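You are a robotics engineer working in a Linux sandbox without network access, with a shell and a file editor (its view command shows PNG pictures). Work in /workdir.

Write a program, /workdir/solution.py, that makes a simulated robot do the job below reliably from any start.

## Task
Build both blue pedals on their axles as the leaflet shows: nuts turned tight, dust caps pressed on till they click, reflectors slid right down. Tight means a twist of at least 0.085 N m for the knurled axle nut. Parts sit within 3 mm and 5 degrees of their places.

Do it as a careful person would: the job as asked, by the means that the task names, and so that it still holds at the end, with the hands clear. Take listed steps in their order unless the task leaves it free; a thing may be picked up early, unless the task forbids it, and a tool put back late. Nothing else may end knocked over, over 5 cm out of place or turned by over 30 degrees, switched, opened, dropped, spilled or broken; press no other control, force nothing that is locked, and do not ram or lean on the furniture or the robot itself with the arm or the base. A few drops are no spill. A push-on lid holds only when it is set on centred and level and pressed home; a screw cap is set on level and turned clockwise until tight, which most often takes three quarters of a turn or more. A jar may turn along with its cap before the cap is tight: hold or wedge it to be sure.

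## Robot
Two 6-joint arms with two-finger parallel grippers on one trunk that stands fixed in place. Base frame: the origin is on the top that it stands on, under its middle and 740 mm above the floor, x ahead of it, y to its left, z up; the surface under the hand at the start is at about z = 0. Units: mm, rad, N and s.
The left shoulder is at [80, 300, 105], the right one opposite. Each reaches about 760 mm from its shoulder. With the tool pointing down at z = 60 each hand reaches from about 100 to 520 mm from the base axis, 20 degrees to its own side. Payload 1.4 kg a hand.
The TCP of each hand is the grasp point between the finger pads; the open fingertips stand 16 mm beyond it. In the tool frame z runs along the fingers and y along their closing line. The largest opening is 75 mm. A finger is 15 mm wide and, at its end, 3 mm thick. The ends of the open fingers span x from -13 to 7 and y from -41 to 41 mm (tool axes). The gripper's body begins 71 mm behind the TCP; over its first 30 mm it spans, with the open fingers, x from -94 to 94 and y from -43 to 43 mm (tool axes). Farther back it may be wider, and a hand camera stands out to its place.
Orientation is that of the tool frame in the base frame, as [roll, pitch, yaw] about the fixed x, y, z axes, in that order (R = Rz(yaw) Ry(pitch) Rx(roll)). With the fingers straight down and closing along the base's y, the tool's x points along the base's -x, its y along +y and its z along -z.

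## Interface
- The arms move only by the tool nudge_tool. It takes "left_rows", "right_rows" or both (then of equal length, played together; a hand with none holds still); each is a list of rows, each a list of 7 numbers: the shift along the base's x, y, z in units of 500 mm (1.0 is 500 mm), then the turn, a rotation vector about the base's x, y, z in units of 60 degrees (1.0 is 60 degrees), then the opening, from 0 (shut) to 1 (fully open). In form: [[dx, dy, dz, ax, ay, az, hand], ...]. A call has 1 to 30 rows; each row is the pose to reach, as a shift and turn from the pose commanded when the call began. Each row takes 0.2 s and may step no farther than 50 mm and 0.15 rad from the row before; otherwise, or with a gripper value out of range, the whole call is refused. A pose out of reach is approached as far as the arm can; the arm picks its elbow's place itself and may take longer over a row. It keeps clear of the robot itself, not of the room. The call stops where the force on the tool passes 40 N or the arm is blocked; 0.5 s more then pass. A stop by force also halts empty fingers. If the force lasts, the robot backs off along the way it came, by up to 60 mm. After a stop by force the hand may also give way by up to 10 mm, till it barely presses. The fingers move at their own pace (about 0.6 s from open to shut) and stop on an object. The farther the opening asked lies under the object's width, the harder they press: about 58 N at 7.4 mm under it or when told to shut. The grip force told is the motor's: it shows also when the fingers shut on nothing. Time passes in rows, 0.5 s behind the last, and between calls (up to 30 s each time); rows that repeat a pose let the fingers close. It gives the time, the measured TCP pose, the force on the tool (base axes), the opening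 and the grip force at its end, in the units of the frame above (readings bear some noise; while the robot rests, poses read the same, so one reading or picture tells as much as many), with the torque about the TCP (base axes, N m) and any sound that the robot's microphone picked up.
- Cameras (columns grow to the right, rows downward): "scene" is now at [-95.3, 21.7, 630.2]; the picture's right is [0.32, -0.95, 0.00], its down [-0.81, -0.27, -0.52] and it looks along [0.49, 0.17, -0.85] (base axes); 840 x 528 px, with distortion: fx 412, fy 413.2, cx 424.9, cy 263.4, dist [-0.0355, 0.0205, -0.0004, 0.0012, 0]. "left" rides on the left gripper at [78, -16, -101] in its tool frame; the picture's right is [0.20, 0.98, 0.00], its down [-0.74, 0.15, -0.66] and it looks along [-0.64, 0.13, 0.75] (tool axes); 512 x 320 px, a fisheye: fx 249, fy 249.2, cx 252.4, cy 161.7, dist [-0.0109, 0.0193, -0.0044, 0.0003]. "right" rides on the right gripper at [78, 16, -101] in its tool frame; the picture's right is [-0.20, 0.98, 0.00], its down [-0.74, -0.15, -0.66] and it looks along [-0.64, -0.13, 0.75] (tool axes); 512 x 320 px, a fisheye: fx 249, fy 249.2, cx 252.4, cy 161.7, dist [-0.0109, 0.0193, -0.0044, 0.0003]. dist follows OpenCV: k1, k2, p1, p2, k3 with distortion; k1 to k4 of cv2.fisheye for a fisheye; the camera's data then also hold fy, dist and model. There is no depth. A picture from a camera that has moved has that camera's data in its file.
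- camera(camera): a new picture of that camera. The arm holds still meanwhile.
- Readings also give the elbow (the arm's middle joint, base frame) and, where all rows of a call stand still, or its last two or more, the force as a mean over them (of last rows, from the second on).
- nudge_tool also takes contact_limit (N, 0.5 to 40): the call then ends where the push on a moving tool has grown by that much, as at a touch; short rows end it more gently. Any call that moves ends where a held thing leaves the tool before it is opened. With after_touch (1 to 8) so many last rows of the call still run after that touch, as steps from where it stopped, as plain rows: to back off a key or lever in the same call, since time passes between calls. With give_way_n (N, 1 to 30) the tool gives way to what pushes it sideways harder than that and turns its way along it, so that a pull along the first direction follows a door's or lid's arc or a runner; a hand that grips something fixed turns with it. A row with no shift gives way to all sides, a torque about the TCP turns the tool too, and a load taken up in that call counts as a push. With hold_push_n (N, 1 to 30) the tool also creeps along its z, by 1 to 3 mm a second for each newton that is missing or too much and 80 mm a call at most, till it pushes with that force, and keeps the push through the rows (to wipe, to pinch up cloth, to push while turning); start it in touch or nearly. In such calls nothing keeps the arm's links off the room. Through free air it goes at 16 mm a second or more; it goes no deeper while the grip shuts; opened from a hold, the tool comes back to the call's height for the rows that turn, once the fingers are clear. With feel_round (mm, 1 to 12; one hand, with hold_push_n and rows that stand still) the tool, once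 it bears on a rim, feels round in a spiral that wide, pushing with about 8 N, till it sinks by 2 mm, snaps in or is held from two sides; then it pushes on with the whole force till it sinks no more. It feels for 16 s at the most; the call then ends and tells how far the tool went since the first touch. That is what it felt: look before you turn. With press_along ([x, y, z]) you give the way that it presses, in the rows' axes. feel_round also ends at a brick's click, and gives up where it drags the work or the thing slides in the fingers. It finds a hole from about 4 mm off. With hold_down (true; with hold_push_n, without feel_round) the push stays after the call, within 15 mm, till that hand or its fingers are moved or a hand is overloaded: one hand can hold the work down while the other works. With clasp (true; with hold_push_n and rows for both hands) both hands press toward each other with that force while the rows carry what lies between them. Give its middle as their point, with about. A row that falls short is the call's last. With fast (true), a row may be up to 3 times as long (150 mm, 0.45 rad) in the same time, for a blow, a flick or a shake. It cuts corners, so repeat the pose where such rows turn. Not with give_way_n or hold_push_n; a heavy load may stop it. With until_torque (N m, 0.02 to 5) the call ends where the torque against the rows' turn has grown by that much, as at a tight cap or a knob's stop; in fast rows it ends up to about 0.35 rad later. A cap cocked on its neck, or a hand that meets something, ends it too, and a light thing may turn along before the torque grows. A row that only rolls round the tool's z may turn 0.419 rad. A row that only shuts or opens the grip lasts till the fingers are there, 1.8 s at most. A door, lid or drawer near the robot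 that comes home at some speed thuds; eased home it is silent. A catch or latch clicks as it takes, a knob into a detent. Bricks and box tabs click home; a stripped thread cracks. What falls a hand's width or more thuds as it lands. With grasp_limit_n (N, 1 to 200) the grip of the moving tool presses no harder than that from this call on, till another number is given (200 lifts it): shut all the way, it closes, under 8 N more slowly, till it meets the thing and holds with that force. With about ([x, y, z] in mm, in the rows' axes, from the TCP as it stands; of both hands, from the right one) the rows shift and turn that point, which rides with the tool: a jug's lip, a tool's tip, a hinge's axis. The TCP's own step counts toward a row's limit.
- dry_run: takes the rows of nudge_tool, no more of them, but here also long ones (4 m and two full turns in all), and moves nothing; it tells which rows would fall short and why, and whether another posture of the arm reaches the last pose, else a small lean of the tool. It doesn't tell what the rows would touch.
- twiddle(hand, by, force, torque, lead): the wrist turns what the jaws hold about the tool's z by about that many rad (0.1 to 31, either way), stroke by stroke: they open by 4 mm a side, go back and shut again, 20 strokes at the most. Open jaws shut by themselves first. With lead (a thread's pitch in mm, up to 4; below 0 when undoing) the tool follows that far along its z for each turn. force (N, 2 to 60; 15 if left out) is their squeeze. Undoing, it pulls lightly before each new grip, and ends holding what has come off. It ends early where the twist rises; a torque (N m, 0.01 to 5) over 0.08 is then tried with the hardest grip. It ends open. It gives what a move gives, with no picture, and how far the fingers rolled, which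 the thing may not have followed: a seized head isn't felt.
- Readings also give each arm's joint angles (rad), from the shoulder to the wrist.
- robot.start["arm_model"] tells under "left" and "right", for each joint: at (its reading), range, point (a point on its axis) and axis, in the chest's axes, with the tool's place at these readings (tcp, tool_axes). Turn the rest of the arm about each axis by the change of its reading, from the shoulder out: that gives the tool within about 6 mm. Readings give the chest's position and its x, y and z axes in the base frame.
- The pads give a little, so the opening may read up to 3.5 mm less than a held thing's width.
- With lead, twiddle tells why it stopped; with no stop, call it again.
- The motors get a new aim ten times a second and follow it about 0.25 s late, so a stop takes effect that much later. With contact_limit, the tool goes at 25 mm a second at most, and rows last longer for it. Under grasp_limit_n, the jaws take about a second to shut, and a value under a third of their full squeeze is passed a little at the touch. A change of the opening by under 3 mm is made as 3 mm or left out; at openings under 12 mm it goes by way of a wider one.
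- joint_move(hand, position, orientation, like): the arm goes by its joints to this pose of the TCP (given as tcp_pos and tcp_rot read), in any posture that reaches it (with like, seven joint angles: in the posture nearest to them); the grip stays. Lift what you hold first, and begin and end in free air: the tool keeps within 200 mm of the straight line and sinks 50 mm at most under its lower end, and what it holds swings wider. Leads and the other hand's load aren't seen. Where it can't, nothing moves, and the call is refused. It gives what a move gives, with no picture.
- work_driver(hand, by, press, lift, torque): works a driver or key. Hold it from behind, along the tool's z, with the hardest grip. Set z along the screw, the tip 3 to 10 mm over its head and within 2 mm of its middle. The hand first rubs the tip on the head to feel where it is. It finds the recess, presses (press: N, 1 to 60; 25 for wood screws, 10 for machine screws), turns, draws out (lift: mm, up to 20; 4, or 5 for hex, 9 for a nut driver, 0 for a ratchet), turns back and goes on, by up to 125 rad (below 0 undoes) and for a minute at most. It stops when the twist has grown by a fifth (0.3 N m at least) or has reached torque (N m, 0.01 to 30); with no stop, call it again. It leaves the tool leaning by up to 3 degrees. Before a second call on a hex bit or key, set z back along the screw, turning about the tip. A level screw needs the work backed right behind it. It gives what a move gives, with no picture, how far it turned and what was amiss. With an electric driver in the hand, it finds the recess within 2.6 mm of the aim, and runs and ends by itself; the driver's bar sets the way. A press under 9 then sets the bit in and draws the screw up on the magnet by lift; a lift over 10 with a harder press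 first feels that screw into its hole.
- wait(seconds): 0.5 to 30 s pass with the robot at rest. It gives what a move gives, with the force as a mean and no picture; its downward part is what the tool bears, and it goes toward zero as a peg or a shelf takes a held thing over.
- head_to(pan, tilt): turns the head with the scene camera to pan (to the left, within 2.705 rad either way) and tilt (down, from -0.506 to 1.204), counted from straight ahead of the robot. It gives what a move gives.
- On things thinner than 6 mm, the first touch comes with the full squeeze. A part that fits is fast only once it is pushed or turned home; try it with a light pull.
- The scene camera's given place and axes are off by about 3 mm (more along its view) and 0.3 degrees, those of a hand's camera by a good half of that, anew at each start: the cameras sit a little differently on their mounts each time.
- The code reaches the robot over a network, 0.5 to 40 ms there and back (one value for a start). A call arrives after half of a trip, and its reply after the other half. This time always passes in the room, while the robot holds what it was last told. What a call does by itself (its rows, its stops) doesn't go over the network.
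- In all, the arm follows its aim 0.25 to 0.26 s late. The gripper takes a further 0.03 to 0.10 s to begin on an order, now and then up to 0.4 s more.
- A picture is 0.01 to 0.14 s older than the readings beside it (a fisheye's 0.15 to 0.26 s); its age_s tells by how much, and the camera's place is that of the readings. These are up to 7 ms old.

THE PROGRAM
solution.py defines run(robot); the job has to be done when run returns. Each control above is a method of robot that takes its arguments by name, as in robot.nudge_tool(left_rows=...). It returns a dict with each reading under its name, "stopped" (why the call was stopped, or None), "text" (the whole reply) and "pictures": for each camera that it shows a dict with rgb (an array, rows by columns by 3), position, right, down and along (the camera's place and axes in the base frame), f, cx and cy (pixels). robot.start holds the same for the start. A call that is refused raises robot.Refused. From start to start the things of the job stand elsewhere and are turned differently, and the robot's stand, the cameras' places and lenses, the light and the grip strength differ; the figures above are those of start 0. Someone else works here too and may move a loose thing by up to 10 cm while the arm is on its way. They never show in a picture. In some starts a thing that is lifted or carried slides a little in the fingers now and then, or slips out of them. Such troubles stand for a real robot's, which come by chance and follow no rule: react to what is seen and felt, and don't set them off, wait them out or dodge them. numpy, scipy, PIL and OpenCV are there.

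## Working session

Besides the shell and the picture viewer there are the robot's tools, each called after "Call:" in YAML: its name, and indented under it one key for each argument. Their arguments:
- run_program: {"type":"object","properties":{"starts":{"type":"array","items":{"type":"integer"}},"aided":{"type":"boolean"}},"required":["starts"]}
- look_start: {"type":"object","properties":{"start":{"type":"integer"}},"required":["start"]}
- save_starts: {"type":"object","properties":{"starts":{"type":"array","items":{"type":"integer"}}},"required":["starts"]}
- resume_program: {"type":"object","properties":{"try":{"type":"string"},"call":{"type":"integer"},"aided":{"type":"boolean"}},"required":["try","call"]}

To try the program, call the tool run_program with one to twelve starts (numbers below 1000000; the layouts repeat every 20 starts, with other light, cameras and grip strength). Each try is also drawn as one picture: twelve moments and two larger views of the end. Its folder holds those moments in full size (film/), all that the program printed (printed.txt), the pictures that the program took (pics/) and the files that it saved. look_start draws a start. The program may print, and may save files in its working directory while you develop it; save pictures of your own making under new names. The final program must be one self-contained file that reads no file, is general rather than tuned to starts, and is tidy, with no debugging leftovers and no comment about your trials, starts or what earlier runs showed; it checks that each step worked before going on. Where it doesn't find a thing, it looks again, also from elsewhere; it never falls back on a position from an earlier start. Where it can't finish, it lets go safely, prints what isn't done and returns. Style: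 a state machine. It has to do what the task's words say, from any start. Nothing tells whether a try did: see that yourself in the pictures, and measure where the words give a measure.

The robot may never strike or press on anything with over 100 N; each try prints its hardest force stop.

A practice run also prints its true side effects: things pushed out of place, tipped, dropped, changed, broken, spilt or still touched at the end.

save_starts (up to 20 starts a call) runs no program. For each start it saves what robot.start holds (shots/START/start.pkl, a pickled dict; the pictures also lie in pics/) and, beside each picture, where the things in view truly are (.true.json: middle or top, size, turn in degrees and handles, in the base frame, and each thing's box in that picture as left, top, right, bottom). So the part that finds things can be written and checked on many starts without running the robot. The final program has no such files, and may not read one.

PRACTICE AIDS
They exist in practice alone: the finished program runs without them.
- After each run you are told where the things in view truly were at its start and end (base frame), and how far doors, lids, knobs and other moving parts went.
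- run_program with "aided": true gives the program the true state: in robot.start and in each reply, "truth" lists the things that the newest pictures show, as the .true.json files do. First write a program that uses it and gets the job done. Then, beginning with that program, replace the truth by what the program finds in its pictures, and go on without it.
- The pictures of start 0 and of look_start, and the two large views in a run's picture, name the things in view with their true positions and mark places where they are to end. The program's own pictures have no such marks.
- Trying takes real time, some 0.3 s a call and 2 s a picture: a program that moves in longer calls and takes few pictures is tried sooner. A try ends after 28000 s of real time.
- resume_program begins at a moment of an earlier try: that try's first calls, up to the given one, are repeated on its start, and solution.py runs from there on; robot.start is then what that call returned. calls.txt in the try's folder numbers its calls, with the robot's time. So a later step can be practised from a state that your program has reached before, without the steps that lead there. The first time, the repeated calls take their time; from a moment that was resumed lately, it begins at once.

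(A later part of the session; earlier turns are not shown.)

Call:
run_program:
  starts: [224,225,226,227,228,229,230,231,232,233,234,235]

```text
start 224: the program ran to its end; ended at 1793 s after 1007 calls; force stops 0; side effects: none; picture: runs/031_start224/film.png
truly, at the start (base frame, mm): large red bearing middle [262.0, 185.0, 17.0], turned -94.0 degrees; pedal body middle [459.0, 126.0, 39.0], turned -91.0 degrees; small green bearing middle [266.0, 240.0, 17.0], turned -94.0 degrees; pedal reflector middle [258.0, 129.0, 37.0], turned -94.0 degrees; pedal reflector middle [255.0, 93.0, 37.0], turned -94.0 degrees; large red bearing middle [246.0, -35.0, 17.0], turned -94.0 degrees; pedal body middle [310.0, -183.0, 39.0], turned 77.0 degrees; small green bearing middle [242.0, -89.0, 17.0], turned -94.0 degrees; pedal reflector middle [253.0, 57.0, 37.0], turned -94.0 degrees; pedal reflector middle [250.0, 21.0, 37.0], turned -94.0 degrees; knurled axle nut middle [315.0, 5.0, 6.0], turned -155.0 degrees; pedal dust cap middle [444.0, 216.0, 11.0], turned 120.0 degrees; knurled axle nut middle [427.0, -99.0, 6.0], turned -74.0 degrees; pedal dust cap middle [402.0, -182.0, 11.0], turned -11.0 degrees; arbor spacer middle [425.0, -300.0, 6.0], turned -90.0 degrees; arbor spacer middle [315.0, -400.0, 77.0], turned -90.0 degrees
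truly, at the end (base frame, mm): pedal body middle [385.0, 130.0, 76.0], turned -90.0 degrees; pedal reflector middle [385.0, 93.0, 81.0], turned -91.0 degrees; pedal reflector middle [385.0, 167.0, 81.0], turned -91.0 degrees; pedal body middle [385.0, -10.0, 76.0], turned 89.0 degrees; pedal reflector middle [385.0, 27.0, 81.0], turned -91.0 degrees; pedal reflector middle [384.0, -47.0, 81.0], turned -91.0 degrees; pedal dust cap middle [385.0, 130.0, 126.0], turned 107.0 degrees; pedal dust cap middle [385.0, -10.0, 126.0], turned 20.0 degrees; arbor spacer middle [315.0, -400.0, 77.0], turned -90.0 degrees; steel wire wheel middle [315.0, -400.0, 65.0], turned -90.0 degrees; stripping disc middle [425.0, -380.0, 7.0], turned -90.0 degrees; brass wheel middle [275.0, -280.0, 6.0], turned -90.0 degrees; folded grey shorts middle [356.0, 510.0, 24.0], turned -89.0 degrees; arbor flange middle [425.0, -460.0, 5.0], turned -90.0 degrees; arbor spacer middle [425.0, -300.0, 6.0], turned -90.0 degrees; folded grey shorts middle [362.0, 516.0, 8.0], turned -91.0 degrees
insert: the reflector catches at a height of 99 mm
Both pedals are built.

start 225: the program ran to its end; ended at 1746 s after 1076 calls; force stops 0; side effects: none; picture: runs/031_start225/film.png
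truly, at the start (base frame, mm): large red bearing middle [230.0, 217.0, 17.0], turned -93.0 degrees; pedal body middle [468.0, 91.0, 39.0], turned -155.0 degrees; small green bearing middle [233.0, 272.0, 17.0], turned -93.0 degrees; pedal reflector middle [228.0, 161.0, 37.0], turned -93.0 degrees; pedal reflector middle [226.0, 125.0, 37.0], turned -93.0 degrees; large red bearing middle [219.0, -2.0, 17.0], turned -93.0 degrees; pedal body middle [406.0, -166.0, 39.0], turned -52.0 degrees; small green bearing middle [216.0, -57.0, 17.0], turned -93.0 degrees; pedal reflector middle [224.0, 89.0, 37.0], turned -93.0 degrees; pedal reflector middle [222.0, 53.0, 37.0], turned -93.0 degrees; knurled axle nut middle [440.0, 251.0, 6.0], turned -178.0 degrees; pedal dust cap middle [305.0, 193.0, 11.0], turned -166.0 degrees; knurled axle nut middle [426.0, -65.0, 6.0], turned -126.0 degrees; pedal dust cap middle [289.0, -80.0, 11.0], turned -128.0 degrees; arbor spacer middle [315.0, -350.0, 77.0], turned -90.0 degrees; steel wire wheel middle [315.0, -350.0, 65.0], turned -90.0 degrees
truly, at the end (base frame, mm): pedal body middle [385.0, 180.0, 76.0], turned -89.0 degrees; pedal reflector middle [385.0, 77.0, 81.0], turned -90.0 degrees; pedal reflector middle [385.0, 3.0, 81.0], turned -90.0 degrees; pedal body middle [385.0, 40.0, 76.0], turned -90.0 degrees; pedal reflector middle [385.0, 143.0, 81.0], turned -89.0 degrees; pedal reflector middle [385.0, 218.0, 81.0], turned -90.0 degrees; pedal dust cap middle [385.0, 40.0, 126.0], turned 164.0 degrees; pedal dust cap middle [385.0, 180.0, 126.0], turned -83.0 degrees; arbor spacer middle [315.0, -350.0, 77.0], turned -90.0 degrees; steel wire wheel middle [315.0, -350.0, 65.0], turned -90.0 degrees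; arbor flange middle [425.0, -410.0, 5.0], turned -90.0 degrees; scrap tray middle [295.0, -525.0, 14.0], turned -90.0 degrees; stripping disc middle [425.0, -330.0, 7.0], turned -90.0 degrees; knurled arbor nut middle [425.0, -480.0, 9.0], turned -90.0 degrees; folded grey shorts middle [356.0, 560.0, 24.0], turned -89.0 degrees; brass wheel middle [275.0, -230.0, 6.0], turned -90.0 degrees
Both pedals are built.

start 226: the program ran to its end; ended at 1926 s after 1138 calls; force stops 0; side effects: none; picture: runs/031_start226/film.png
truly, at the start (base frame, mm): large red bearing middle [228.0, 97.0, 17.0], turned -87.0 degrees; pedal body middle [428.0, 277.0, 39.0], turned 56.0 degrees; small green bearing middle [226.0, 152.0, 17.0], turned -87.0 degrees; pedal reflector middle [231.0, 42.0, 37.0], turned -87.0 degrees; pedal reflector middle [233.0, 6.0, 37.0], turned -87.0 degrees; large red bearing middle [240.0, -122.0, 17.0], turned -87.0 degrees; pedal body middle [453.0, -119.0, 39.0], turned -66.0 degrees; small green bearing middle [242.0, -177.0, 17.0], turned -87.0 degrees; pedal reflector middle [235.0, -30.0, 37.0], turned -87.0 degrees; pedal reflector middle [237.0, -66.0, 37.0], turned -87.0 degrees; knurled axle nut middle [303.0, 172.0, 6.0], turned 70.0 degrees; pedal dust cap middle [271.0, 229.0, 11.0], turned 82.0 degrees; knurled axle nut middle [296.0, -125.0, 6.0], turned 122.0 degrees; pedal dust cap middle [371.0, -184.0, 11.0], turned -100.0 degrees; arbor spacer middle [425.0, -300.0, 6.0], turned -90.0 degrees; arbor spacer middle [315.0, -400.0, 77.0], turned -90.0 degrees
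truly, at the end (base frame, mm): pedal body middle [385.0, 130.0, 76.0], turned 89.0 degrees; pedal reflector middle [384.0, 92.0, 81.0], turned -91.0 degrees; pedal reflector middle [386.0, 27.0, 81.0], turned -90.0 degrees; pedal body middle [385.0, -10.0, 76.0], turned -91.0 degrees; pedal reflector middle [386.0, 167.0, 81.0], turned -91.0 degrees; pedal reflector middle [384.0, -47.0, 81.0], turned -91.0 degrees; pedal dust cap middle [385.0, 130.0, 126.0], turned 52.0 degrees; pedal dust cap middle [385.0, -10.0, 126.0], turned -85.0 degrees; arbor spacer middle [315.0, -400.0, 77.0], turned -90.0 degrees; steel wire wheel middle [315.0, -400.0, 65.0], turned -90.0 degrees; folded grey shorts middle [356.0, 510.0, 24.0], turned -89.0 degrees; stripping disc middle [425.0, -380.0, 7.0], turned -90.0 degrees; brass wheel middle [275.0, -280.0, 6.0], turned -90.0 degrees; arbor flange middle [425.0, -460.0, 5.0], turned -90.0 degrees; arbor spacer middle [425.0, -300.0, 6.0], turned -90.0 degrees; folded grey shorts middle [362.0, 516.0, 8.0], turned -91.0 degrees
Both pedals are built.

start 227: the program ran to its end; ended at 2024 s after 1199 calls; force stops 0; side effects: none; picture: runs/031_start227/film.png
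truly, at the start (base frame, mm): large red bearing middle [260.0, 165.0, 17.0], turned -92.0 degrees; pedal body middle [297.0, 309.0, 39.0], turned 172.0 degrees; small green bearing middle [263.0, 220.0, 17.0], turned -92.0 degrees; pedal reflector middle [258.0, 109.0, 37.0], turned -92.0 degrees; pedal reflector middle [256.0, 73.0, 37.0], turned -92.0 degrees; large red bearing middle [251.0, -55.0, 17.0], turned -92.0 degrees; pedal body middle [126.0, -37.0, 39.0], turned 31.0 degrees; small green bearing middle [248.0, -110.0, 17.0], turned -92.0 degrees; pedal reflector middle [255.0, 37.0, 37.0], turned -92.0 degrees; pedal reflector middle [253.0, 1.0, 37.0], turned -92.0 degrees; knurled axle nut middle [418.0, 235.0, 6.0], turned -111.0 degrees; pedal dust cap middle [432.0, 278.0, 11.0], turned 13.0 degrees; knurled axle nut middle [390.0, -173.0, 6.0], turned -178.0 degrees; pedal dust cap middle [346.0, -248.0, 11.0], turned -48.0 degrees; arbor spacer middle [425.0, -300.0, 6.0], turned -90.0 degrees; arbor spacer middle [315.0, -400.0, 77.0], turned -90.0 degrees
truly, at the end (base frame, mm): pedal body middle [385.0, -10.0, 76.0], turned 89.0 degrees; pedal reflector middle [384.0, 94.0, 81.0], turned -91.0 degrees; pedal reflector middle [386.0, 167.0, 81.0], turned -91.0 degrees; pedal body middle [385.0, 130.0, 76.0], turned 89.0 degrees; pedal reflector middle [385.0, 27.0, 81.0], turned -94.0 degrees; pedal reflector middle [384.0, -48.0, 81.0], turned -91.0 degrees; pedal dust cap middle [385.0, 130.0, 126.0], turned -17.0 degrees; pedal dust cap middle [385.0, -10.0, 126.0], turned -18.0 degrees; arbor spacer middle [315.0, -400.0, 77.0], turned -90.0 degrees; steel wire wheel middle [315.0, -400.0, 65.0], turned -90.0 degrees; folded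 grey shorts middle [356.0, 510.0, 24.0], turned -89.0 degrees; stripping disc middle [425.0, -380.0, 7.0], turned -90.0 degrees; brass wheel middle [275.0, -280.0, 6.0], turned -90.0 degrees; arbor flange middle [425.0, -460.0, 5.0], turned -90.0 degrees; folded grey shorts middle [362.0, 516.0, 8.0], turned -91.0 degrees; arbor spacer middle [425.0, -300.0, 6.0], turned -90.0 degrees
insert: the reflector catches at a height of 99 mm
insert: the reflector catches at a height of 99 mm
Both pedals are built.

start 228: the program ran to its end; ended at 1955 s after 1156 calls; force stops 0; side effects: none; picture: runs/031_start228/film.png
truly, at the start (base frame, mm): large red bearing middle [243.0, 135.0, 17.0], turned -94.0 degrees; pedal body middle [414.0, 300.0, 39.0], turned -17.0 degrees; small green bearing middle [247.0, 190.0, 17.0], turned -94.0 degrees; pedal reflector middle [238.0, 80.0, 37.0], turned -94.0 degrees; pedal reflector middle [236.0, 44.0, 37.0], turned -94.0 degrees; large red bearing middle [226.0, -84.0, 17.0], turned -94.0 degrees; pedal body middle [476.0, -3.0, 39.0], turned 76.0 degrees; small green bearing middle [221.0, -139.0, 17.0], turned -94.0 degrees; pedal reflector middle [233.0, 8.0, 37.0], turned -94.0 degrees; pedal reflector middle [230.0, -28.0, 37.0], turned -94.0 degrees; knurled axle nut middle [310.0, 168.0, 6.0], turned 152.0 degrees; pedal dust cap middle [224.0, 258.0, 11.0], turned -106.0 degrees; knurled axle nut middle [334.0, -105.0, 6.0], turned 29.0 degrees; pedal dust cap middle [385.0, -162.0, 11.0], turned 117.0 degrees; arbor spacer middle [425.0, -300.0, 6.0], turned -90.0 degrees; arbor spacer middle [315.0, -400.0, 77.0], turned -90.0 degrees
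truly, at the end (base frame, mm): pedal body middle [385.0, -10.0, 76.0], turned -91.0 degrees; pedal reflector middle [385.0, 26.0, 81.0], turned -91.0 degrees; pedal reflector middle [386.0, 167.0, 81.0], turned -91.0 degrees; pedal body middle [385.0, 130.0, 76.0], turned 89.0 degrees; pedal reflector middle [384.0, 93.0, 81.0], turned -91.0 degrees; pedal reflector middle [385.0, -47.0, 81.0], turned -91.0 degrees; pedal dust cap middle [385.0, 130.0, 126.0], turned -165.0 degrees; pedal dust cap middle [385.0, -10.0, 126.0], turned 132.0 degrees; arbor spacer middle [315.0, -400.0, 77.0], turned -90.0 degrees; steel wire wheel middle [315.0, -400.0, 65.0], turned -90.0 degrees; folded grey shorts middle [356.0, 510.0, 24.0], turned -89.0 degrees; stripping disc middle [425.0, -380.0, 7.0], turned -90.0 degrees; brass wheel middle [275.0, -280.0, 6.0], turned -90.0 degrees; arbor flange middle [425.0, -460.0, 5.0], turned -90.0 degrees; folded grey shorts middle [362.0, 516.0, 8.0], turned -91.0 degrees; arbor spacer middle [425.0, -300.0, 6.0], turned -90.0 degrees
insert: the reflector catches at a height of 99 mm
Both pedals are built.

start 229: the program ran to its end; ended at 1616 s after 1197 calls; force stops 0; side effects: none; picture: runs/031_start229/film.png
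truly, at the start (base frame, mm): large red bearing middle [204.0, 181.0, 17.0], turned -92.0 degrees; pedal body middle [418.0, 260.0, 39.0], turned -46.0 degrees; small green bearing middle [205.0, 236.0, 17.0], turned -92.0 degrees; pedal reflector middle [202.0, 125.0, 37.0], turned -92.0 degrees; pedal reflector middle [201.0, 89.0, 37.0], turned -92.0 degrees; large red bearing middle [196.0, -39.0, 17.0], turned -92.0 degrees; pedal body middle [402.0, -138.0, 39.0], turned 177.0 degrees; small green bearing middle [195.0, -94.0, 17.0], turned -92.0 degrees; pedal reflector middle [199.0, 53.0, 37.0], turned -92.0 degrees; pedal reflector middle [198.0, 17.0, 37.0], turned -92.0 degrees; knurled axle nut middle [270.0, 233.0, 6.0], turned 134.0 degrees; pedal dust cap middle [376.0, 358.0, 11.0], turned 71.0 degrees; knurled axle nut middle [303.0, -58.0, 6.0], turned -6.0 degrees; pedal dust cap middle [317.0, -157.0, 11.0], turned 69.0 degrees; stripping disc middle [375.0, -330.0, 7.0], turned -90.0 degrees; arbor spacer middle [375.0, -250.0, 6.0], turned -90.0 degrees
truly, at the end (base frame, mm): pedal body middle [335.0, 180.0, 76.0], turned -91.0 degrees; pedal reflector middle [335.0, 4.0, 81.0], turned -91.0 degrees; pedal reflector middle [335.0, 217.0, 81.0], turned -91.0 degrees; pedal body middle [335.0, 40.0, 76.0], turned -91.0 degrees; pedal reflector middle [334.0, 143.0, 81.0], turned -93.0 degrees; pedal reflector middle [335.0, 78.0, 81.0], turned -91.0 degrees; pedal dust cap middle [335.0, 180.0, 126.0], turned 42.0 degrees; pedal dust cap middle [335.0, 40.0, 126.0], turned 101.0 degrees; arbor spacer middle [265.0, -350.0, 77.0], turned -90.0 degrees; steel wire wheel middle [265.0, -350.0, 65.0], turned -90.0 degrees; arbor flange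 middle [375.0, -410.0, 5.0], turned -90.0 degrees; stripping disc middle [375.0, -330.0, 7.0], turned -90.0 degrees; knurled arbor nut middle [375.0, -480.0, 9.0], turned -90.0 degrees; scrap tray middle [245.0, -525.0, 14.0], turned -90.0 degrees; arbor spacer middle [375.0, -250.0, 6.0], turned -90.0 degrees; folded grey shorts middle [306.0, 560.0, 24.0], turned -89.0 degrees
Both pedals are built.

start 230: the program ran to its end; ended at 1997 s after 1150 calls; force stops 0; side effects: none; picture: runs/031_start230/film.png
truly, at the start (base frame, mm): large red bearing middle [245.0, 244.0, 17.0], turned -88.0 degrees; pedal body middle [468.0, 285.0, 39.0], turned 4.0 degrees; small green bearing middle [244.0, 299.0, 17.0], turned -88.0 degrees; pedal reflector middle [247.0, 188.0, 37.0], turned -88.0 degrees; pedal reflector middle [249.0, 152.0, 37.0], turned -88.0 degrees; large red bearing middle [253.0, 24.0, 17.0], turned -88.0 degrees; pedal body middle [384.0, -177.0, 39.0], turned 158.0 degrees; small green bearing middle [255.0, -31.0, 17.0], turned -88.0 degrees; pedal reflector middle [250.0, 116.0, 37.0], turned -88.0 degrees; pedal reflector middle [251.0, 80.0, 37.0], turned -88.0 degrees; knurled axle nut middle [318.0, 156.0, 6.0], turned 6.0 degrees; pedal dust cap middle [334.0, 308.0, 11.0], turned -16.0 degrees; knurled axle nut middle [461.0, -114.0, 6.0], turned -93.0 degrees; pedal dust cap middle [246.0, -189.0, 11.0], turned 109.0 degrees; arbor spacer middle [425.0, -300.0, 6.0], turned -90.0 degrees; arbor spacer middle [315.0, -400.0, 77.0], turned -90.0 degrees
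truly, at the end (base frame, mm): pedal body middle [385.0, 130.0, 76.0], turned -92.0 degrees; pedal reflector middle [383.0, 93.0, 81.0], turned -92.0 degrees; pedal reflector middle [386.0, 167.0, 81.0], turned -92.0 degrees; pedal body middle [385.0, -10.0, 76.0], turned 89.0 degrees; pedal reflector middle [386.0, 26.0, 81.0], turned -91.0 degrees; pedal reflector middle [385.0, -47.0, 81.0], turned -91.0 degrees; pedal dust cap middle [385.0, 130.0, 126.0], turned -46.0 degrees; pedal dust cap middle [385.0, -10.0, 126.0], turned 140.0 degrees; arbor spacer middle [315.0, -400.0, 77.0], turned -90.0 degrees; steel wire wheel middle [315.0, -400.0, 65.0], turned -90.0 degrees; folded grey shorts middle [356.0, 510.0, 24.0], turned -89.0 degrees; brass wheel middle [275.0, -280.0, 6.0], turned -90.0 degrees; stripping disc middle [425.0, -380.0, 7.0], turned -90.0 degrees; arbor flange middle [425.0, -460.0, 5.0], turned -90.0 degrees; arbor spacer middle [425.0, -300.0, 6.0], turned -90.0 degrees; folded grey shorts middle [362.0, 516.0, 8.0], turned -91.0 degrees
Both pedals are built.

start 231: the program ran to its end; ended at 1831 s after 1522 calls; force stops 0; side effects: none; picture: runs/031_start231/film.png
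truly, at the start (base frame, mm): large red bearing middle [170.0, 31.0, 17.0], turned -90.0 degrees; pedal body middle [397.0, 156.0, 39.0], turned 141.0 degrees; small green bearing middle [170.0, 86.0, 17.0], turned -90.0 degrees; pedal reflector middle [170.0, -25.0, 37.0], turned -90.0 degrees; pedal reflector middle [169.0, -61.0, 37.0], turned -90.0 degrees; large red bearing middle [169.0, -189.0, 17.0], turned -90.0 degrees; pedal body middle [430.0, -193.0, 39.0], turned 107.0 degrees; small green bearing middle [168.0, -244.0, 17.0], turned -90.0 degrees; pedal reflector middle [169.0, -97.0, 37.0], turned -90.0 degrees; pedal reflector middle [169.0, -133.0, 37.0], turned -90.0 degrees; knurled axle nut middle [235.0, 78.0, 6.0], turned -49.0 degrees; pedal dust cap middle [254.0, 165.0, 11.0], turned -165.0 degrees; knurled axle nut middle [260.0, -176.0, 6.0], turned 147.0 degrees; pedal dust cap middle [327.0, -272.0, 11.0], turned -169.0 degrees; arbor spacer middle [375.0, -400.0, 6.0], turned -90.0 degrees; folded grey shorts middle [306.0, 410.0, 24.0], turned -89.0 degrees
truly, at the end (base frame, mm): pedal body middle [335.0, 30.0, 76.0], turned 90.0 degrees; pedal reflector middle [335.0, 68.0, 81.0], turned -89.0 degrees; pedal reflector middle [335.0, -7.0, 81.0], turned -90.0 degrees; pedal body middle [335.0, -110.0, 76.0], turned 90.0 degrees; pedal reflector middle [334.0, -73.0, 81.0], turned -89.0 degrees; pedal reflector middle [335.0, -147.0, 81.0], turned -91.0 degrees; pedal dust cap middle [335.0, 30.0, 126.0], turned -180.0 degrees; pedal dust cap middle [335.0, -110.0, 126.0], turned -138.0 degrees; arbor spacer middle [265.0, -500.0, 77.0], turned -90.0 degrees; steel wire wheel middle [265.0, -500.0, 65.0], turned -90.0 degrees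; folded grey shorts middle [306.0, 410.0, 24.0], turned -89.0 degrees; folded grey shorts middle [312.0, 416.0, 8.0], turned -91.0 degrees; arbor spacer middle [375.0, -400.0, 6.0], turned -90.0 degrees; brass wheel middle [225.0, -380.0, 6.0], turned -90.0 degrees; stripping disc middle [375.0, -480.0, 7.0], turned -90.0 degrees; arbor flange middle [375.0, -560.0, 5.0], turned -90.0 degrees
grasp: the arm fell short
Both pedals are built.

start 232: the program ran to its end; ended at 1798 s after 1084 calls; force stops 0; side effects: none; picture: runs/031_start232/film.png
truly, at the start (base frame, mm): large red bearing middle [260.0, 170.0, 17.0], turned -90.0 degrees; pedal body middle [127.0, 172.0, 39.0], turned -119.0 degrees; small green bearing middle [260.0, 225.0, 17.0], turned -90.0 degrees; pedal reflector middle [260.0, 114.0, 37.0], turned -90.0 degrees; pedal reflector middle [260.0, 78.0, 37.0], turned -90.0 degrees; large red bearing middle [260.0, -50.0, 17.0], turned -90.0 degrees; pedal body middle [466.0, 31.0, 39.0], turned 162.0 degrees; small green bearing middle [260.0, -105.0, 17.0], turned -90.0 degrees; pedal reflector middle [260.0, 42.0, 37.0], turned -90.0 degrees; pedal reflector middle [260.0, 6.0, 37.0], turned -90.0 degrees; knurled axle nut middle [359.0, 291.0, 6.0], turned -92.0 degrees; pedal dust cap middle [315.0, 203.0, 11.0], turned 121.0 degrees; knurled axle nut middle [405.0, -98.0, 6.0], turned -23.0 degrees; pedal dust cap middle [404.0, -164.0, 11.0], turned -7.0 degrees; arbor spacer middle [425.0, -300.0, 6.0], turned -90.0 degrees; arbor spacer middle [315.0, -400.0, 77.0], turned -90.0 degrees
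truly, at the end (base frame, mm): pedal body middle [385.0, 130.0, 76.0], turned -91.0 degrees; pedal reflector middle [385.0, 93.0, 81.0], turned -91.0 degrees; pedal reflector middle [385.0, 167.0, 81.0], turned -91.0 degrees; pedal body middle [385.0, -10.0, 76.0], turned 88.0 degrees; pedal reflector middle [386.0, 26.0, 81.0], turned -92.0 degrees; pedal reflector middle [384.0, -47.0, 81.0], turned -92.0 degrees; pedal dust cap middle [385.0, 130.0, 126.0], turned 122.0 degrees; pedal dust cap middle [385.0, -10.0, 126.0], turned 23.0 degrees; arbor spacer middle [315.0, -400.0, 77.0], turned -90.0 degrees; steel wire wheel middle [315.0, -400.0, 65.0], turned -90.0 degrees; folded grey shorts middle [356.0, 510.0, 24.0], turned -89.0 degrees; stripping disc middle [425.0, -380.0, 7.0], turned -90.0 degrees; brass wheel middle [275.0, -280.0, 6.0], turned -90.0 degrees; arbor flange middle [425.0, -460.0, 5.0], turned -90.0 degrees; folded grey shorts middle [362.0, 516.0, 8.0], turned -91.0 degrees; arbor spacer middle [425.0, -300.0, 6.0], turned -90.0 degrees
Both pedals are built.

start 233: the program ran to its end; ended at 1798 s after 1346 calls; force stops 0; side effects: none; picture: runs/031_start233/film.png
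truly, at the start (base frame, mm): large red bearing middle [227.0, 192.0, 17.0], turned -92.0 degrees; pedal body middle [468.0, 137.0, 39.0], turned -134.0 degrees; small green bearing middle [230.0, 247.0, 17.0], turned -92.0 degrees; pedal reflector middle [225.0, 136.0, 37.0], turned -92.0 degrees; pedal reflector middle [224.0, 100.0, 37.0], turned -92.0 degrees; large red bearing middle [218.0, -28.0, 17.0], turned -92.0 degrees; pedal body middle [215.0, -200.0, 39.0], turned -18.0 degrees; small green bearing middle [216.0, -83.0, 17.0], turned -92.0 degrees; pedal reflector middle [222.0, 64.0, 37.0], turned -92.0 degrees; pedal reflector middle [221.0, 28.0, 37.0], turned -92.0 degrees; knurled axle nut middle [381.0, 286.0, 6.0], turned -91.0 degrees; pedal dust cap middle [287.0, 267.0, 11.0], turned -89.0 degrees; knurled axle nut middle [313.0, -79.0, 6.0], turned 21.0 degrees; pedal dust cap middle [423.0, -121.0, 11.0], turned 45.0 degrees; arbor spacer middle [425.0, -300.0, 6.0], turned -90.0 degrees; arbor spacer middle [315.0, -400.0, 77.0], turned -90.0 degrees
truly, at the end (base frame, mm): pedal body middle [385.0, 130.0, 76.0], turned -91.0 degrees; pedal reflector middle [387.0, 27.0, 81.0], turned -92.0 degrees; pedal reflector middle [384.0, 93.0, 81.0], turned -91.0 degrees; pedal body middle [385.0, -10.0, 76.0], turned -91.0 degrees; pedal reflector middle [386.0, 167.0, 81.0], turned -91.0 degrees; pedal reflector middle [385.0, -47.0, 81.0], turned -92.0 degrees; pedal dust cap middle [385.0, 130.0, 126.0], turned -119.0 degrees; pedal dust cap middle [385.0, -10.0, 126.0], turned 59.0 degrees; arbor spacer middle [315.0, -400.0, 77.0], turned -90.0 degrees; steel wire wheel middle [315.0, -400.0, 65.0], turned -90.0 degrees; folded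 grey shorts middle [356.0, 510.0, 24.0], turned -89.0 degrees; stripping disc middle [425.0, -380.0, 7.0], turned -90.0 degrees; brass wheel middle [275.0, -280.0, 6.0], turned -90.0 degrees; arbor flange middle [425.0, -460.0, 5.0], turned -90.0 degrees; folded grey shorts middle [362.0, 516.0, 8.0], turned -91.0 degrees; arbor spacer middle [425.0, -300.0, 6.0], turned -90.0 degrees
Both pedals are built.

start 234: the program ran to its end; ended at 1790 s after 1436 calls; force stops 0; side effects: none; picture: runs/031_start234/film.png
truly, at the start (base frame, mm): large red bearing middle [180.0, 77.0, 17.0], turned -88.0 degrees; pedal body middle [319.0, 189.0, 39.0], turned -108.0 degrees; small green bearing middle [178.0, 131.0, 17.0], turned -88.0 degrees; pedal reflector middle [182.0, 21.0, 37.0], turned -88.0 degrees; pedal reflector middle [183.0, -15.0, 37.0], turned -88.0 degrees; large red bearing middle [188.0, -143.0, 17.0], turned -88.0 degrees; pedal body middle [406.0, -76.0, 39.0], turned -82.0 degrees; small green bearing middle [190.0, -198.0, 17.0], turned -88.0 degrees; pedal reflector middle [185.0, -51.0, 37.0], turned -88.0 degrees; pedal reflector middle [186.0, -87.0, 37.0], turned -88.0 degrees; knurled axle nut middle [255.0, 43.0, 6.0], turned 69.0 degrees; pedal dust cap middle [407.0, 222.0, 11.0], turned 159.0 degrees; knurled axle nut middle [251.0, -12.0, 6.0], turned 57.0 degrees; pedal dust cap middle [264.0, -183.0, 11.0], turned 179.0 degrees; arbor spacer middle [375.0, -350.0, 6.0], turned -90.0 degrees; stripping disc middle [375.0, -430.0, 7.0], turned -90.0 degrees
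truly, at the end (base frame, mm): pedal body middle [335.0, 80.0, 76.0], turned -91.0 degrees; pedal reflector middle [335.0, 117.0, 81.0], turned -91.0 degrees; pedal reflector middle [335.0, -24.0, 81.0], turned -90.0 degrees; pedal body middle [335.0, -60.0, 76.0], turned -90.0 degrees; pedal reflector middle [334.0, 43.0, 81.0], turned -93.0 degrees; pedal reflector middle [335.0, -97.0, 81.0], turned -90.0 degrees; pedal dust cap middle [335.0, 80.0, 126.0], turned 129.0 degrees; pedal dust cap middle [335.0, -60.0, 126.0], turned -163.0 degrees; arbor spacer middle [265.0, -450.0, 77.0], turned -90.0 degrees; steel wire wheel middle [265.0, -450.0, 65.0], turned -90.0 degrees; folded grey shorts middle [306.0, 460.0, 24.0], turned -89.0 degrees; folded grey shorts middle [312.0, 466.0, 8.0], turned -91.0 degrees; stripping disc middle [375.0, -430.0, 7.0], turned -90.0 degrees; arbor spacer middle [375.0, -350.0, 6.0], turned -90.0 degrees; brass wheel middle [225.0, -330.0, 6.0], turned -90.0 degrees; arbor flange middle [375.0, -510.0, 5.0], turned -90.0 degrees
approach: the cap is not where it was
insert: the reflector catches at a height of 99 mm
insert: the reflector catches at a height of 100 mm
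Both pedals are built.

start 235: the program ran to its end; ended at 1858 s after 925 calls; force stops 0; side effects: none; picture: runs/031_start235/film.png
truly, at the start (base frame, mm): large red bearing middle [260.0, 166.0, 17.0], turned -80.0 degrees; pedal body middle [449.0, 174.0, 39.0], turned 131.0 degrees; small green bearing middle [250.0, 221.0, 17.0], turned -80.0 degrees; pedal reflector middle [270.0, 111.0, 37.0], turned -80.0 degrees; pedal reflector middle [277.0, 76.0, 37.0], turned -80.0 degrees; large red bearing middle [299.0, -50.0, 17.0], turned -80.0 degrees; pedal body middle [421.0, -171.0, 39.0], turned -149.0 degrees; small green bearing middle [309.0, -104.0, 17.0], turned -80.0 degrees; pedal reflector middle [283.0, 40.0, 37.0], turned -80.0 degrees; pedal reflector middle [289.0, 5.0, 37.0], turned -80.0 degrees; knurled axle nut middle [380.0, 232.0, 6.0], turned -64.0 degrees; pedal dust cap middle [366.0, 298.0, 11.0], turned -72.0 degrees; knurled axle nut middle [481.0, -50.0, 6.0], turned 120.0 degrees; pedal dust cap middle [229.0, -208.0, 11.0], turned 51.0 degrees; arbor spacer middle [425.0, -300.0, 6.0], turned -90.0 degrees; arbor spacer middle [315.0, -400.0, 77.0], turned -90.0 degrees
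truly, at the end (base frame, mm): pedal body middle [385.0, 130.0, 76.0], turned 89.0 degrees; pedal reflector middle [386.0, 27.0, 81.0], turned -90.0 degrees; pedal reflector middle [384.0, 93.0, 81.0], turned -90.0 degrees; pedal body middle [385.0, -10.0, 76.0], turned -90.0 degrees; pedal reflector middle [386.0, 168.0, 81.0], turned -91.0 degrees; pedal reflector middle [385.0, -47.0, 81.0], turned -91.0 degrees; pedal dust cap middle [385.0, 130.0, 126.0], turned -103.0 degrees; pedal dust cap middle [385.0, -10.0, 126.0], turned 95.0 degrees; arbor spacer middle [315.0, -400.0, 77.0], turned -90.0 degrees; steel wire wheel middle [315.0, -400.0, 65.0], turned -90.0 degrees; folded grey shorts middle [356.0, 510.0, 24.0], turned -89.0 degrees; stripping disc middle [425.0, -380.0, 7.0], turned -90.0 degrees; brass wheel middle [275.0, -280.0, 6.0], turned -90.0 degrees; arbor flange middle [425.0, -460.0, 5.0], turned -90.0 degrees; arbor spacer middle [425.0, -300.0, 6.0], turned -90.0 degrees; folded grey shorts middle [362.0, 516.0, 8.0], turned -91.0 degrees
Both pedals are built.
```

```bash
cd /workdir && for r in $(ls runs | cut -d_ -f1 | sort -u | tail -14); do n=$(ls -d runs/${r}_* | wc -l); c=$(cat runs/${r}_*/printed.txt 2>/dev/null | grep -c "reflector catches"); s=$(cat runs/${r}_*/printed.txt 2>/dev/null| grep -c "fell short"); echo "$r n=$n catches=$c short=$s"; done; ls runs/031_start227; ls dev; diff <(cat runs/030_start212/solution.py) solution.py | head -80
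```

```text
018 n=4 catches=30 short=0
019 n=7 catches=0 short=0
020 n=12 catches=2 short=0
021 n=12 catches=4 short=1
022 n=12 catches=25 short=1
023 n=12 catches=3 short=0
024 n=12 catches=1 short=1
025 n=1 catches=0 short=0
026 n=12 catches=0 short=0
027 n=12 catches=0 short=2
028 n=9 catches=0 short=0
029 n=8 catches=0 short=0
030 n=12 catches=0 short=0
031 n=12 catches=6 short=1
calls.txt
film
film.png
pics
printed.txt
solution.py
an1.py
an2.py
an3.py
an4.py
an5.py
an6.py
an7.py
at.py
ba.py
build.sh
crops.py
dims.json
dims_new.json
dry.py
dryall.sh
e1.py
e2.py
e3.py
e4.py
e5.py
e6.py
ed.py
exlib.py
exlib2.py
fake.py
fitdims.py
fitfing.py
fitted.pkl
gauge.py
geo.py
j1.py
j2.py
j3.py
j4.py
jdump.py
k1.py
k2.py
k3.py
k4.py
k5.py
kin.py
lags.py
lib.py
matches.py
nn.sh
ortho.py
ov.py
plot.py
pnpbox.py
rec.py
replay.py
sfm.py
shapes0.py
sheet.py
sim.py
snap.py
snap2.py
snap3.py
st.py
stiff.py
t2.py
t_all.py
t_cal.py
t_cap.py
t_cap2.py
t_dims.py
t_find.py
t_held.py
t_low.py
t_nut.py
t_ph.py
t_plan.py
t_rep.py
t_right.py
t_right2.py
t_tip.py
tri.py
twist.py
x1.py
x2.py
x3.py
x4.py
x5.py
xa.py
xl.py
y1.py
y2.py
y3.py
y4.py
y5.py
z1.py
z2.py
z3.py
450c450
<     return Shape(solids, [(solids, "wood", FALLS)])
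---
>     return Shape(solids, [(solids, channel, FALLS) for channel in ("wood", "blue")])
926c926,927
<             if score > best[0] and all(np.linalg.norm(pose[:2, 3] - place) > 15 for place in taken):
---
>             apart = all(np.linalg.norm(pose[:2, 3] - place) > 15 for place in taken)
>             if score > best[0] and evidence[0] > 4 and apart:
2014,2094d2014
< 
< 
< import pickle, time
< np.set_printoptions(precision=1, suppress=True, linewidth=200)
< rad = np.radians; deg = np.degrees
< PREFIX = None
< _print = print
< def print(*a, **k):
<     if not Recorder.quiet: _print(*a, **k)
< class Recorder:
<     quiet = False; me = None
<     def __init__(s, robot):
<         s.r = robot; s.Refused = getattr(robot, 'Refused', ValueError); Recorder.me = s
<         s.prefix = pickle.load(open('/workdir/runs/%s/log.pkl' % PREFIX[0], 'rb'))[:PREFIX[1] + 1] if PREFIX and type(robot).__name__ != 'Replay' else []
<         s.start = s.prefix[0][2] if s.prefix else robot.start; s.log = [('start', {}, s.start)]; Recorder.quiet = bool(s.prefix); s.notes = []
<     def __getattr__(s, name):
<         def f(**k):
<             if len(s.log) < len(s.prefix):
<                 assert s.prefix[len(s.log)][0] == name, ('prefix diverges', len(s.log)); rep = s.prefix[len(s.log)][2]
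<             else: rep = getattr(s.r, name)(**k)
<             s.log.append((name, k, rep)); Recorder.quiet = len(s.log) < len(s.prefix)
<             if rep.get('heard') or rep.get('stopped'): note('   !!', rep.get('heard'), rep.get('stopped'))
<             return rep
<         return f
< def note(*a):
<     r = Recorder.me; line = '#%d ' % (len(r.log) - 1) + ' '.join(str(v) for v in a); r.notes.append(line)
<     if type(r.r).__name__ in ('Replay', 'Dry'): print(line)
< NAMES = {'large red bearing': 'red', 'small green bearing': 'green', 'pedal body': 'body', 'pedal reflector': 'reflector', 'knurled axle nut': 'nut', 'pedal dust cap': 'cap'}
< def true_of(w, t):
<     T = [u for u in Recorder.me.log[-1][2].get('truth', []) if NAMES.get(u['name']) == t.kind]
<     if not T or t not in w.things: return ''
<     p = w.pose(t); c = carry(p, (0, 0, {'red': 4, 'green': 3.5, 'body': 39, 'nut': 5.5, 'cap': 10.5, 'reflector': 32}[t.kind]))
<     u = min(T, key=lambda u: np.linalg.norm(u['centre'] - c))
<     return 'true-est %s z %s tilt %s est %.1f' % (u['centre'] - c, u.get('foot_top_z'), u.get('tilt'), deg(np.arccos(min(1, p[2, 2]))))
< def _wrap_state(name):
<     f = getattr(Job, name)
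<     def g(s):
<         m = s.move
<         note('==', name, '' if m is None or name not in ('approach', 'tighten') else '%s %s cost %.1f lean %.0f %.0f %.0f from %s' % (m.thing.kind, m.hand.side, m.cost, deg(m.lean), deg(m.first), deg(m.last), s.world.pose(m.thing)[:3, 3]))
<         try: return f(s)
<         except Exception as e: note('   XX', repr(e)); raise
<     g.__name__ = name; setattr(Job, name, g)
< for _n in 'unfold survey search calibrate approach grasp bring align insert press_home release check tamp stand_up set_down let_go tighten recover finish'.split(): _wrap_state(_n)
< _seek = World.seek; _fit = World.fit; FITS = []
< def fit(w, *a):
<     r = _fit(w, *a); FITS.extend(r[2][:1]); return r
< World.fit = fit
< _take = Hand.take
< def take(h, t):
<     b = h.world.pose(t); _take(h, t); note('   take', t.kind, '%.2f' % FITS[-1], 'at', h.world.pose(t)[:3, 3], 'moved', difference(h.world.pose(t), b)[:3], 'w', h.arm.width, h.arm.grip, true_of(h.world, t))
< Hand.take = take
< _learn = Hand.learn
< def learn(h, goal, ways):
<     if np.abs(goal - h.q).max() > 0.02: note('   short', (goal - h.q) * 1000, ways)
<     _learn(h, goal, ways)
< Hand.learn = learn
< def seek(w, pic, t, *a, **k):
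<     b = w.pose(t); FITS.clear(); m = _seek(w, pic, t, *a, **k); d = difference(w.pose(t), b)
<     note('   seek', t.kind, 'seen' if m else 'UNSEEN', '/'.join('%.2f' % v for v in FITS), 'at', w.pose(t)[:3, 3], 'moved', d[:3], deg(d[3:]), true_of(w, t))
<     if type(Recorder.me.r).__name__ == 'Replay': Recorder.me.r.seen(w, pic, t.kind)
<     return m
< World.seek = seek
< _glide = Hand.glide
< def glide(h, goal, *a):
<     r = _glide(h, goal, *a); note('   glide to z %.1f miss' % goal[2, 3], -difference(goal, h.pose)[:3], 'F', r[h.side + '_force'], 'w', h.arm.width); return r
< Hand.glide = glide
< _press = Hand.press
< def press(h, goal, force):
<     r = _press(h, goal, force); note('   press', force, h.world.pose(h.held)[:3, 3], 'F', r[h.side + '_force']); return r
< Hand.press = press
```

View /workdir/runs/031_start227/film.png

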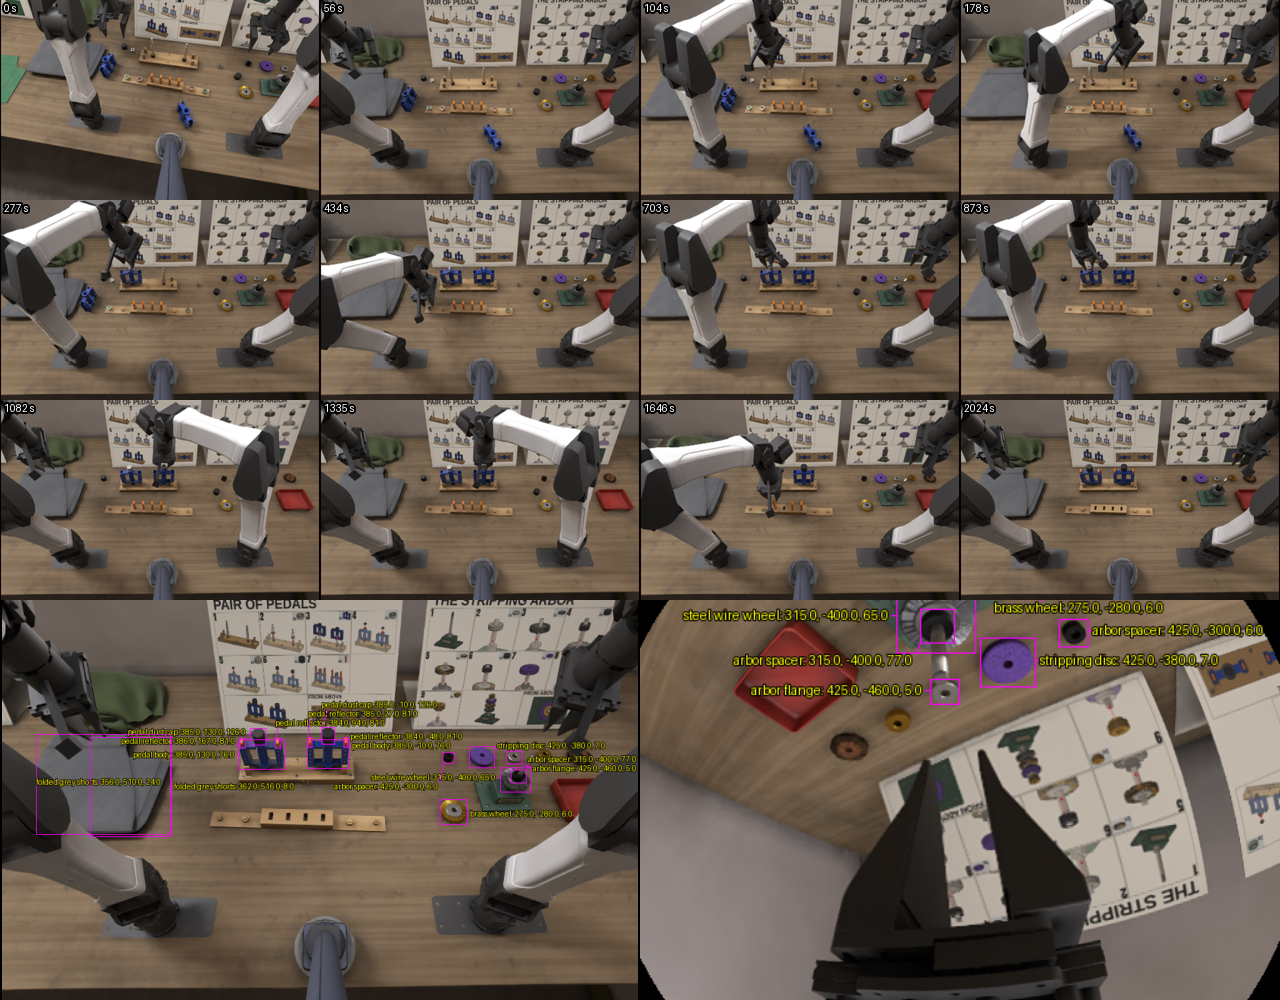

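```bash
cd /workdir && cat dev/replay.py dev/build.sh; sed -n 75,120p dev/rec.py; cat dev/t_cap2.py | head -60; ls runs/031_start227/pics | head -5; ls runs/031_start227/pics | wc -l; head -c 1500 runs/031_start227/calls.txt
```

```text
"""replay.py RUN [tags]: runs solution.py (or the run's own) on recorded replies"""
import sys,pickle,os,cv2,numpy as np
sys.path.insert(0,'/workdir/dev'); from sheet import sheet
run=sys.argv[1]; g={}; exec(compile(open(os.environ.get('SRC',run+'/solution.py')).read(),'solution.py','exec'),g)
src=open('/workdir/dev/lib.py').read(); exec(src[src.index('def overlay'):src.index('NAMES=')],g)
class End(BaseException): pass
class Replay:
    replay=True; Refused=ValueError
    def __init__(s): s.log=pickle.load(open(run+'/log.pkl','rb')); s.start=s.log[0][2]; s.i=0; s.ims={}
    def seen(s,w,pic,tag):
        s.ims[s.i]=(tag,g['overlay'](w,pic,w.things+w.fingers.get(pic.name,[]),3)[::-1,::-1],pic.name)
    def __getattr__(s,n):
        def f(**k):
            s.i+=1
            if s.i>=len(s.log) or s.log[s.i][0]!=n: raise End()
            return s.log[s.i][2]
        return f
r=Replay()
try: g['run'](r)
except End: print('log ends/diverges at',r.i)
os.makedirs('/tmp/ov',exist_ok=True)
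for f in os.listdir('/tmp/ov'): os.remove('/tmp/ov/'+f)
for i,(tag,im,n) in r.ims.items(): cv2.imwrite(f'/tmp/ov/{i:03d}_{tag.replace(" ","_")}.png',im)
#!/bin/bash
cd /workdir; cat src/[a-z]_*.py dev/rec.py "$@" > solution.py; python3 -c "import ast;ast.parse(open('solution.py').read())"
_run = run
def run(robot):
    r = Recorder(robot); t0 = time.time(); c0 = time.process_time()
    try: main(r) if 'main' in globals() else _run(r)
    finally:
        if type(robot).__name__ not in ('Replay', 'Dry'):
            pickle.dump(r.log, open('log.pkl', 'wb')); open('notes.txt', 'w').write('\n'.join(r.notes) + '\n'); print('real %.0f s, cpu %.0f s' % (time.time() - t0, time.process_time() - c0))
exec(open('/workdir/dev/lib.py').read())
solids=[Rod(0,0,26.3,0,19.3)]; A=SHAPES['cap']; B=Shape(solids,[(solids,'wood',FALLS),(solids,'blue',FALLS)])
D=[]; seen=set()
for s in snaps('030*'):
    if s['kind']=='nut' and s['state'] in('tighten','check') and (s['run'],s['t'],s['state']) not in seen:
        seen.add((s['run'],s['t'],s['state'])); w,pic,n=restore(s); r=[]; t=Thing('cap')
        w.put(t,inverse(w.pose(n.carrier))@upright(*w.pose(n)[:2,3],115),[.8,.8,2.7,.03,.03,.05],n.carrier)
        for S in (A,B): t.shape=S; r.append(w.fit(pic,[t])[2][0])
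        D.append(r)
D=np.array(D); print(len(D),np.median(D,0),D.max(0))
000_left.json
000_left.png
000_right.json
000_right.png
000_scene.json
306
1 0.9 s joint_move
2 3.4 s nudge_tool
3 4.3 s joint_move
4 6.8 s nudge_tool
5 8.0 s head_to
6 9.0 s wait
7 9.0 s camera
8 18.0 s nudge_tool
9 18.0 s camera
10 22.6 s nudge_tool
11 22.7 s camera
12 28.1 s nudge_tool
13 28.1 s camera
14 33.5 s nudge_tool
15 37.1 s nudge_tool
16 37.1 s camera
17 41.7 s nudge_tool
18 41.7 s camera
19 47.1 s nudge_tool
20 47.1 s camera
21 48.3 s dry_run
22 48.3 s dry_run
23 48.5 s dry_run
24 48.6 s dry_run
25 48.6 s dry_run
26 48.6 s dry_run
27 48.8 s dry_run
28 48.8 s dry_run
29 48.8 s dry_run
30 48.8 s dry_run
31 49.0 s dry_run
32 49.0 s dry_run
33 49.0 s dry_run
34 49.0 s dry_run
35 49.0 s dry_run
36 49.1 s dry_run
37 49.1 s dry_run
38 49.1 s dry_run
39 50.5 s dry_run
40 50.5 s dry_run
41 55.6 s nudge_tool
42 62.4 s nudge_tool
43 62.4 s camera
44 65.3 s nudge_tool
45 68.0 s nudge_tool
46 70.7 s nudge_tool
47 73.5 s nudge_tool
48 73.5 s camera
49 75.9 s nudge_tool
50 77.8 s nudge_tool
51 77.8 s camera
52 80.3 s nudge_tool
53 80.3 s camera
54 85.8 s nudge_tool
55 85.8 s camera
56 88.4 s nudge_tool
57 91.0 s nudge_tool
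58 93.5 s nudge_tool
59 96.0 s nudge_tool
60 98.5 s nudge_tool
61 101.1 s nudge_tool
62 103.6 s nudge_tool
63 106.1 s nudge_tool
64 106.1 s camera
65 108.9 s nudge_tool
66 111.4 s nudge_tool
67 114.0 s nudge_tool
68 114.0 s camera
69 116.7 s nudge_tool
70 119.3 s nudge_tool
71 121.8 s nudge_tool
72 124.3 s nudge_tool
73 126.8 s nudge_tool
74 126.8 s camera
75 129.2 s nudge_tool
76 131.9 s nudge_tool
77 134.7 s nudge_tool
78 137.4 s 
```

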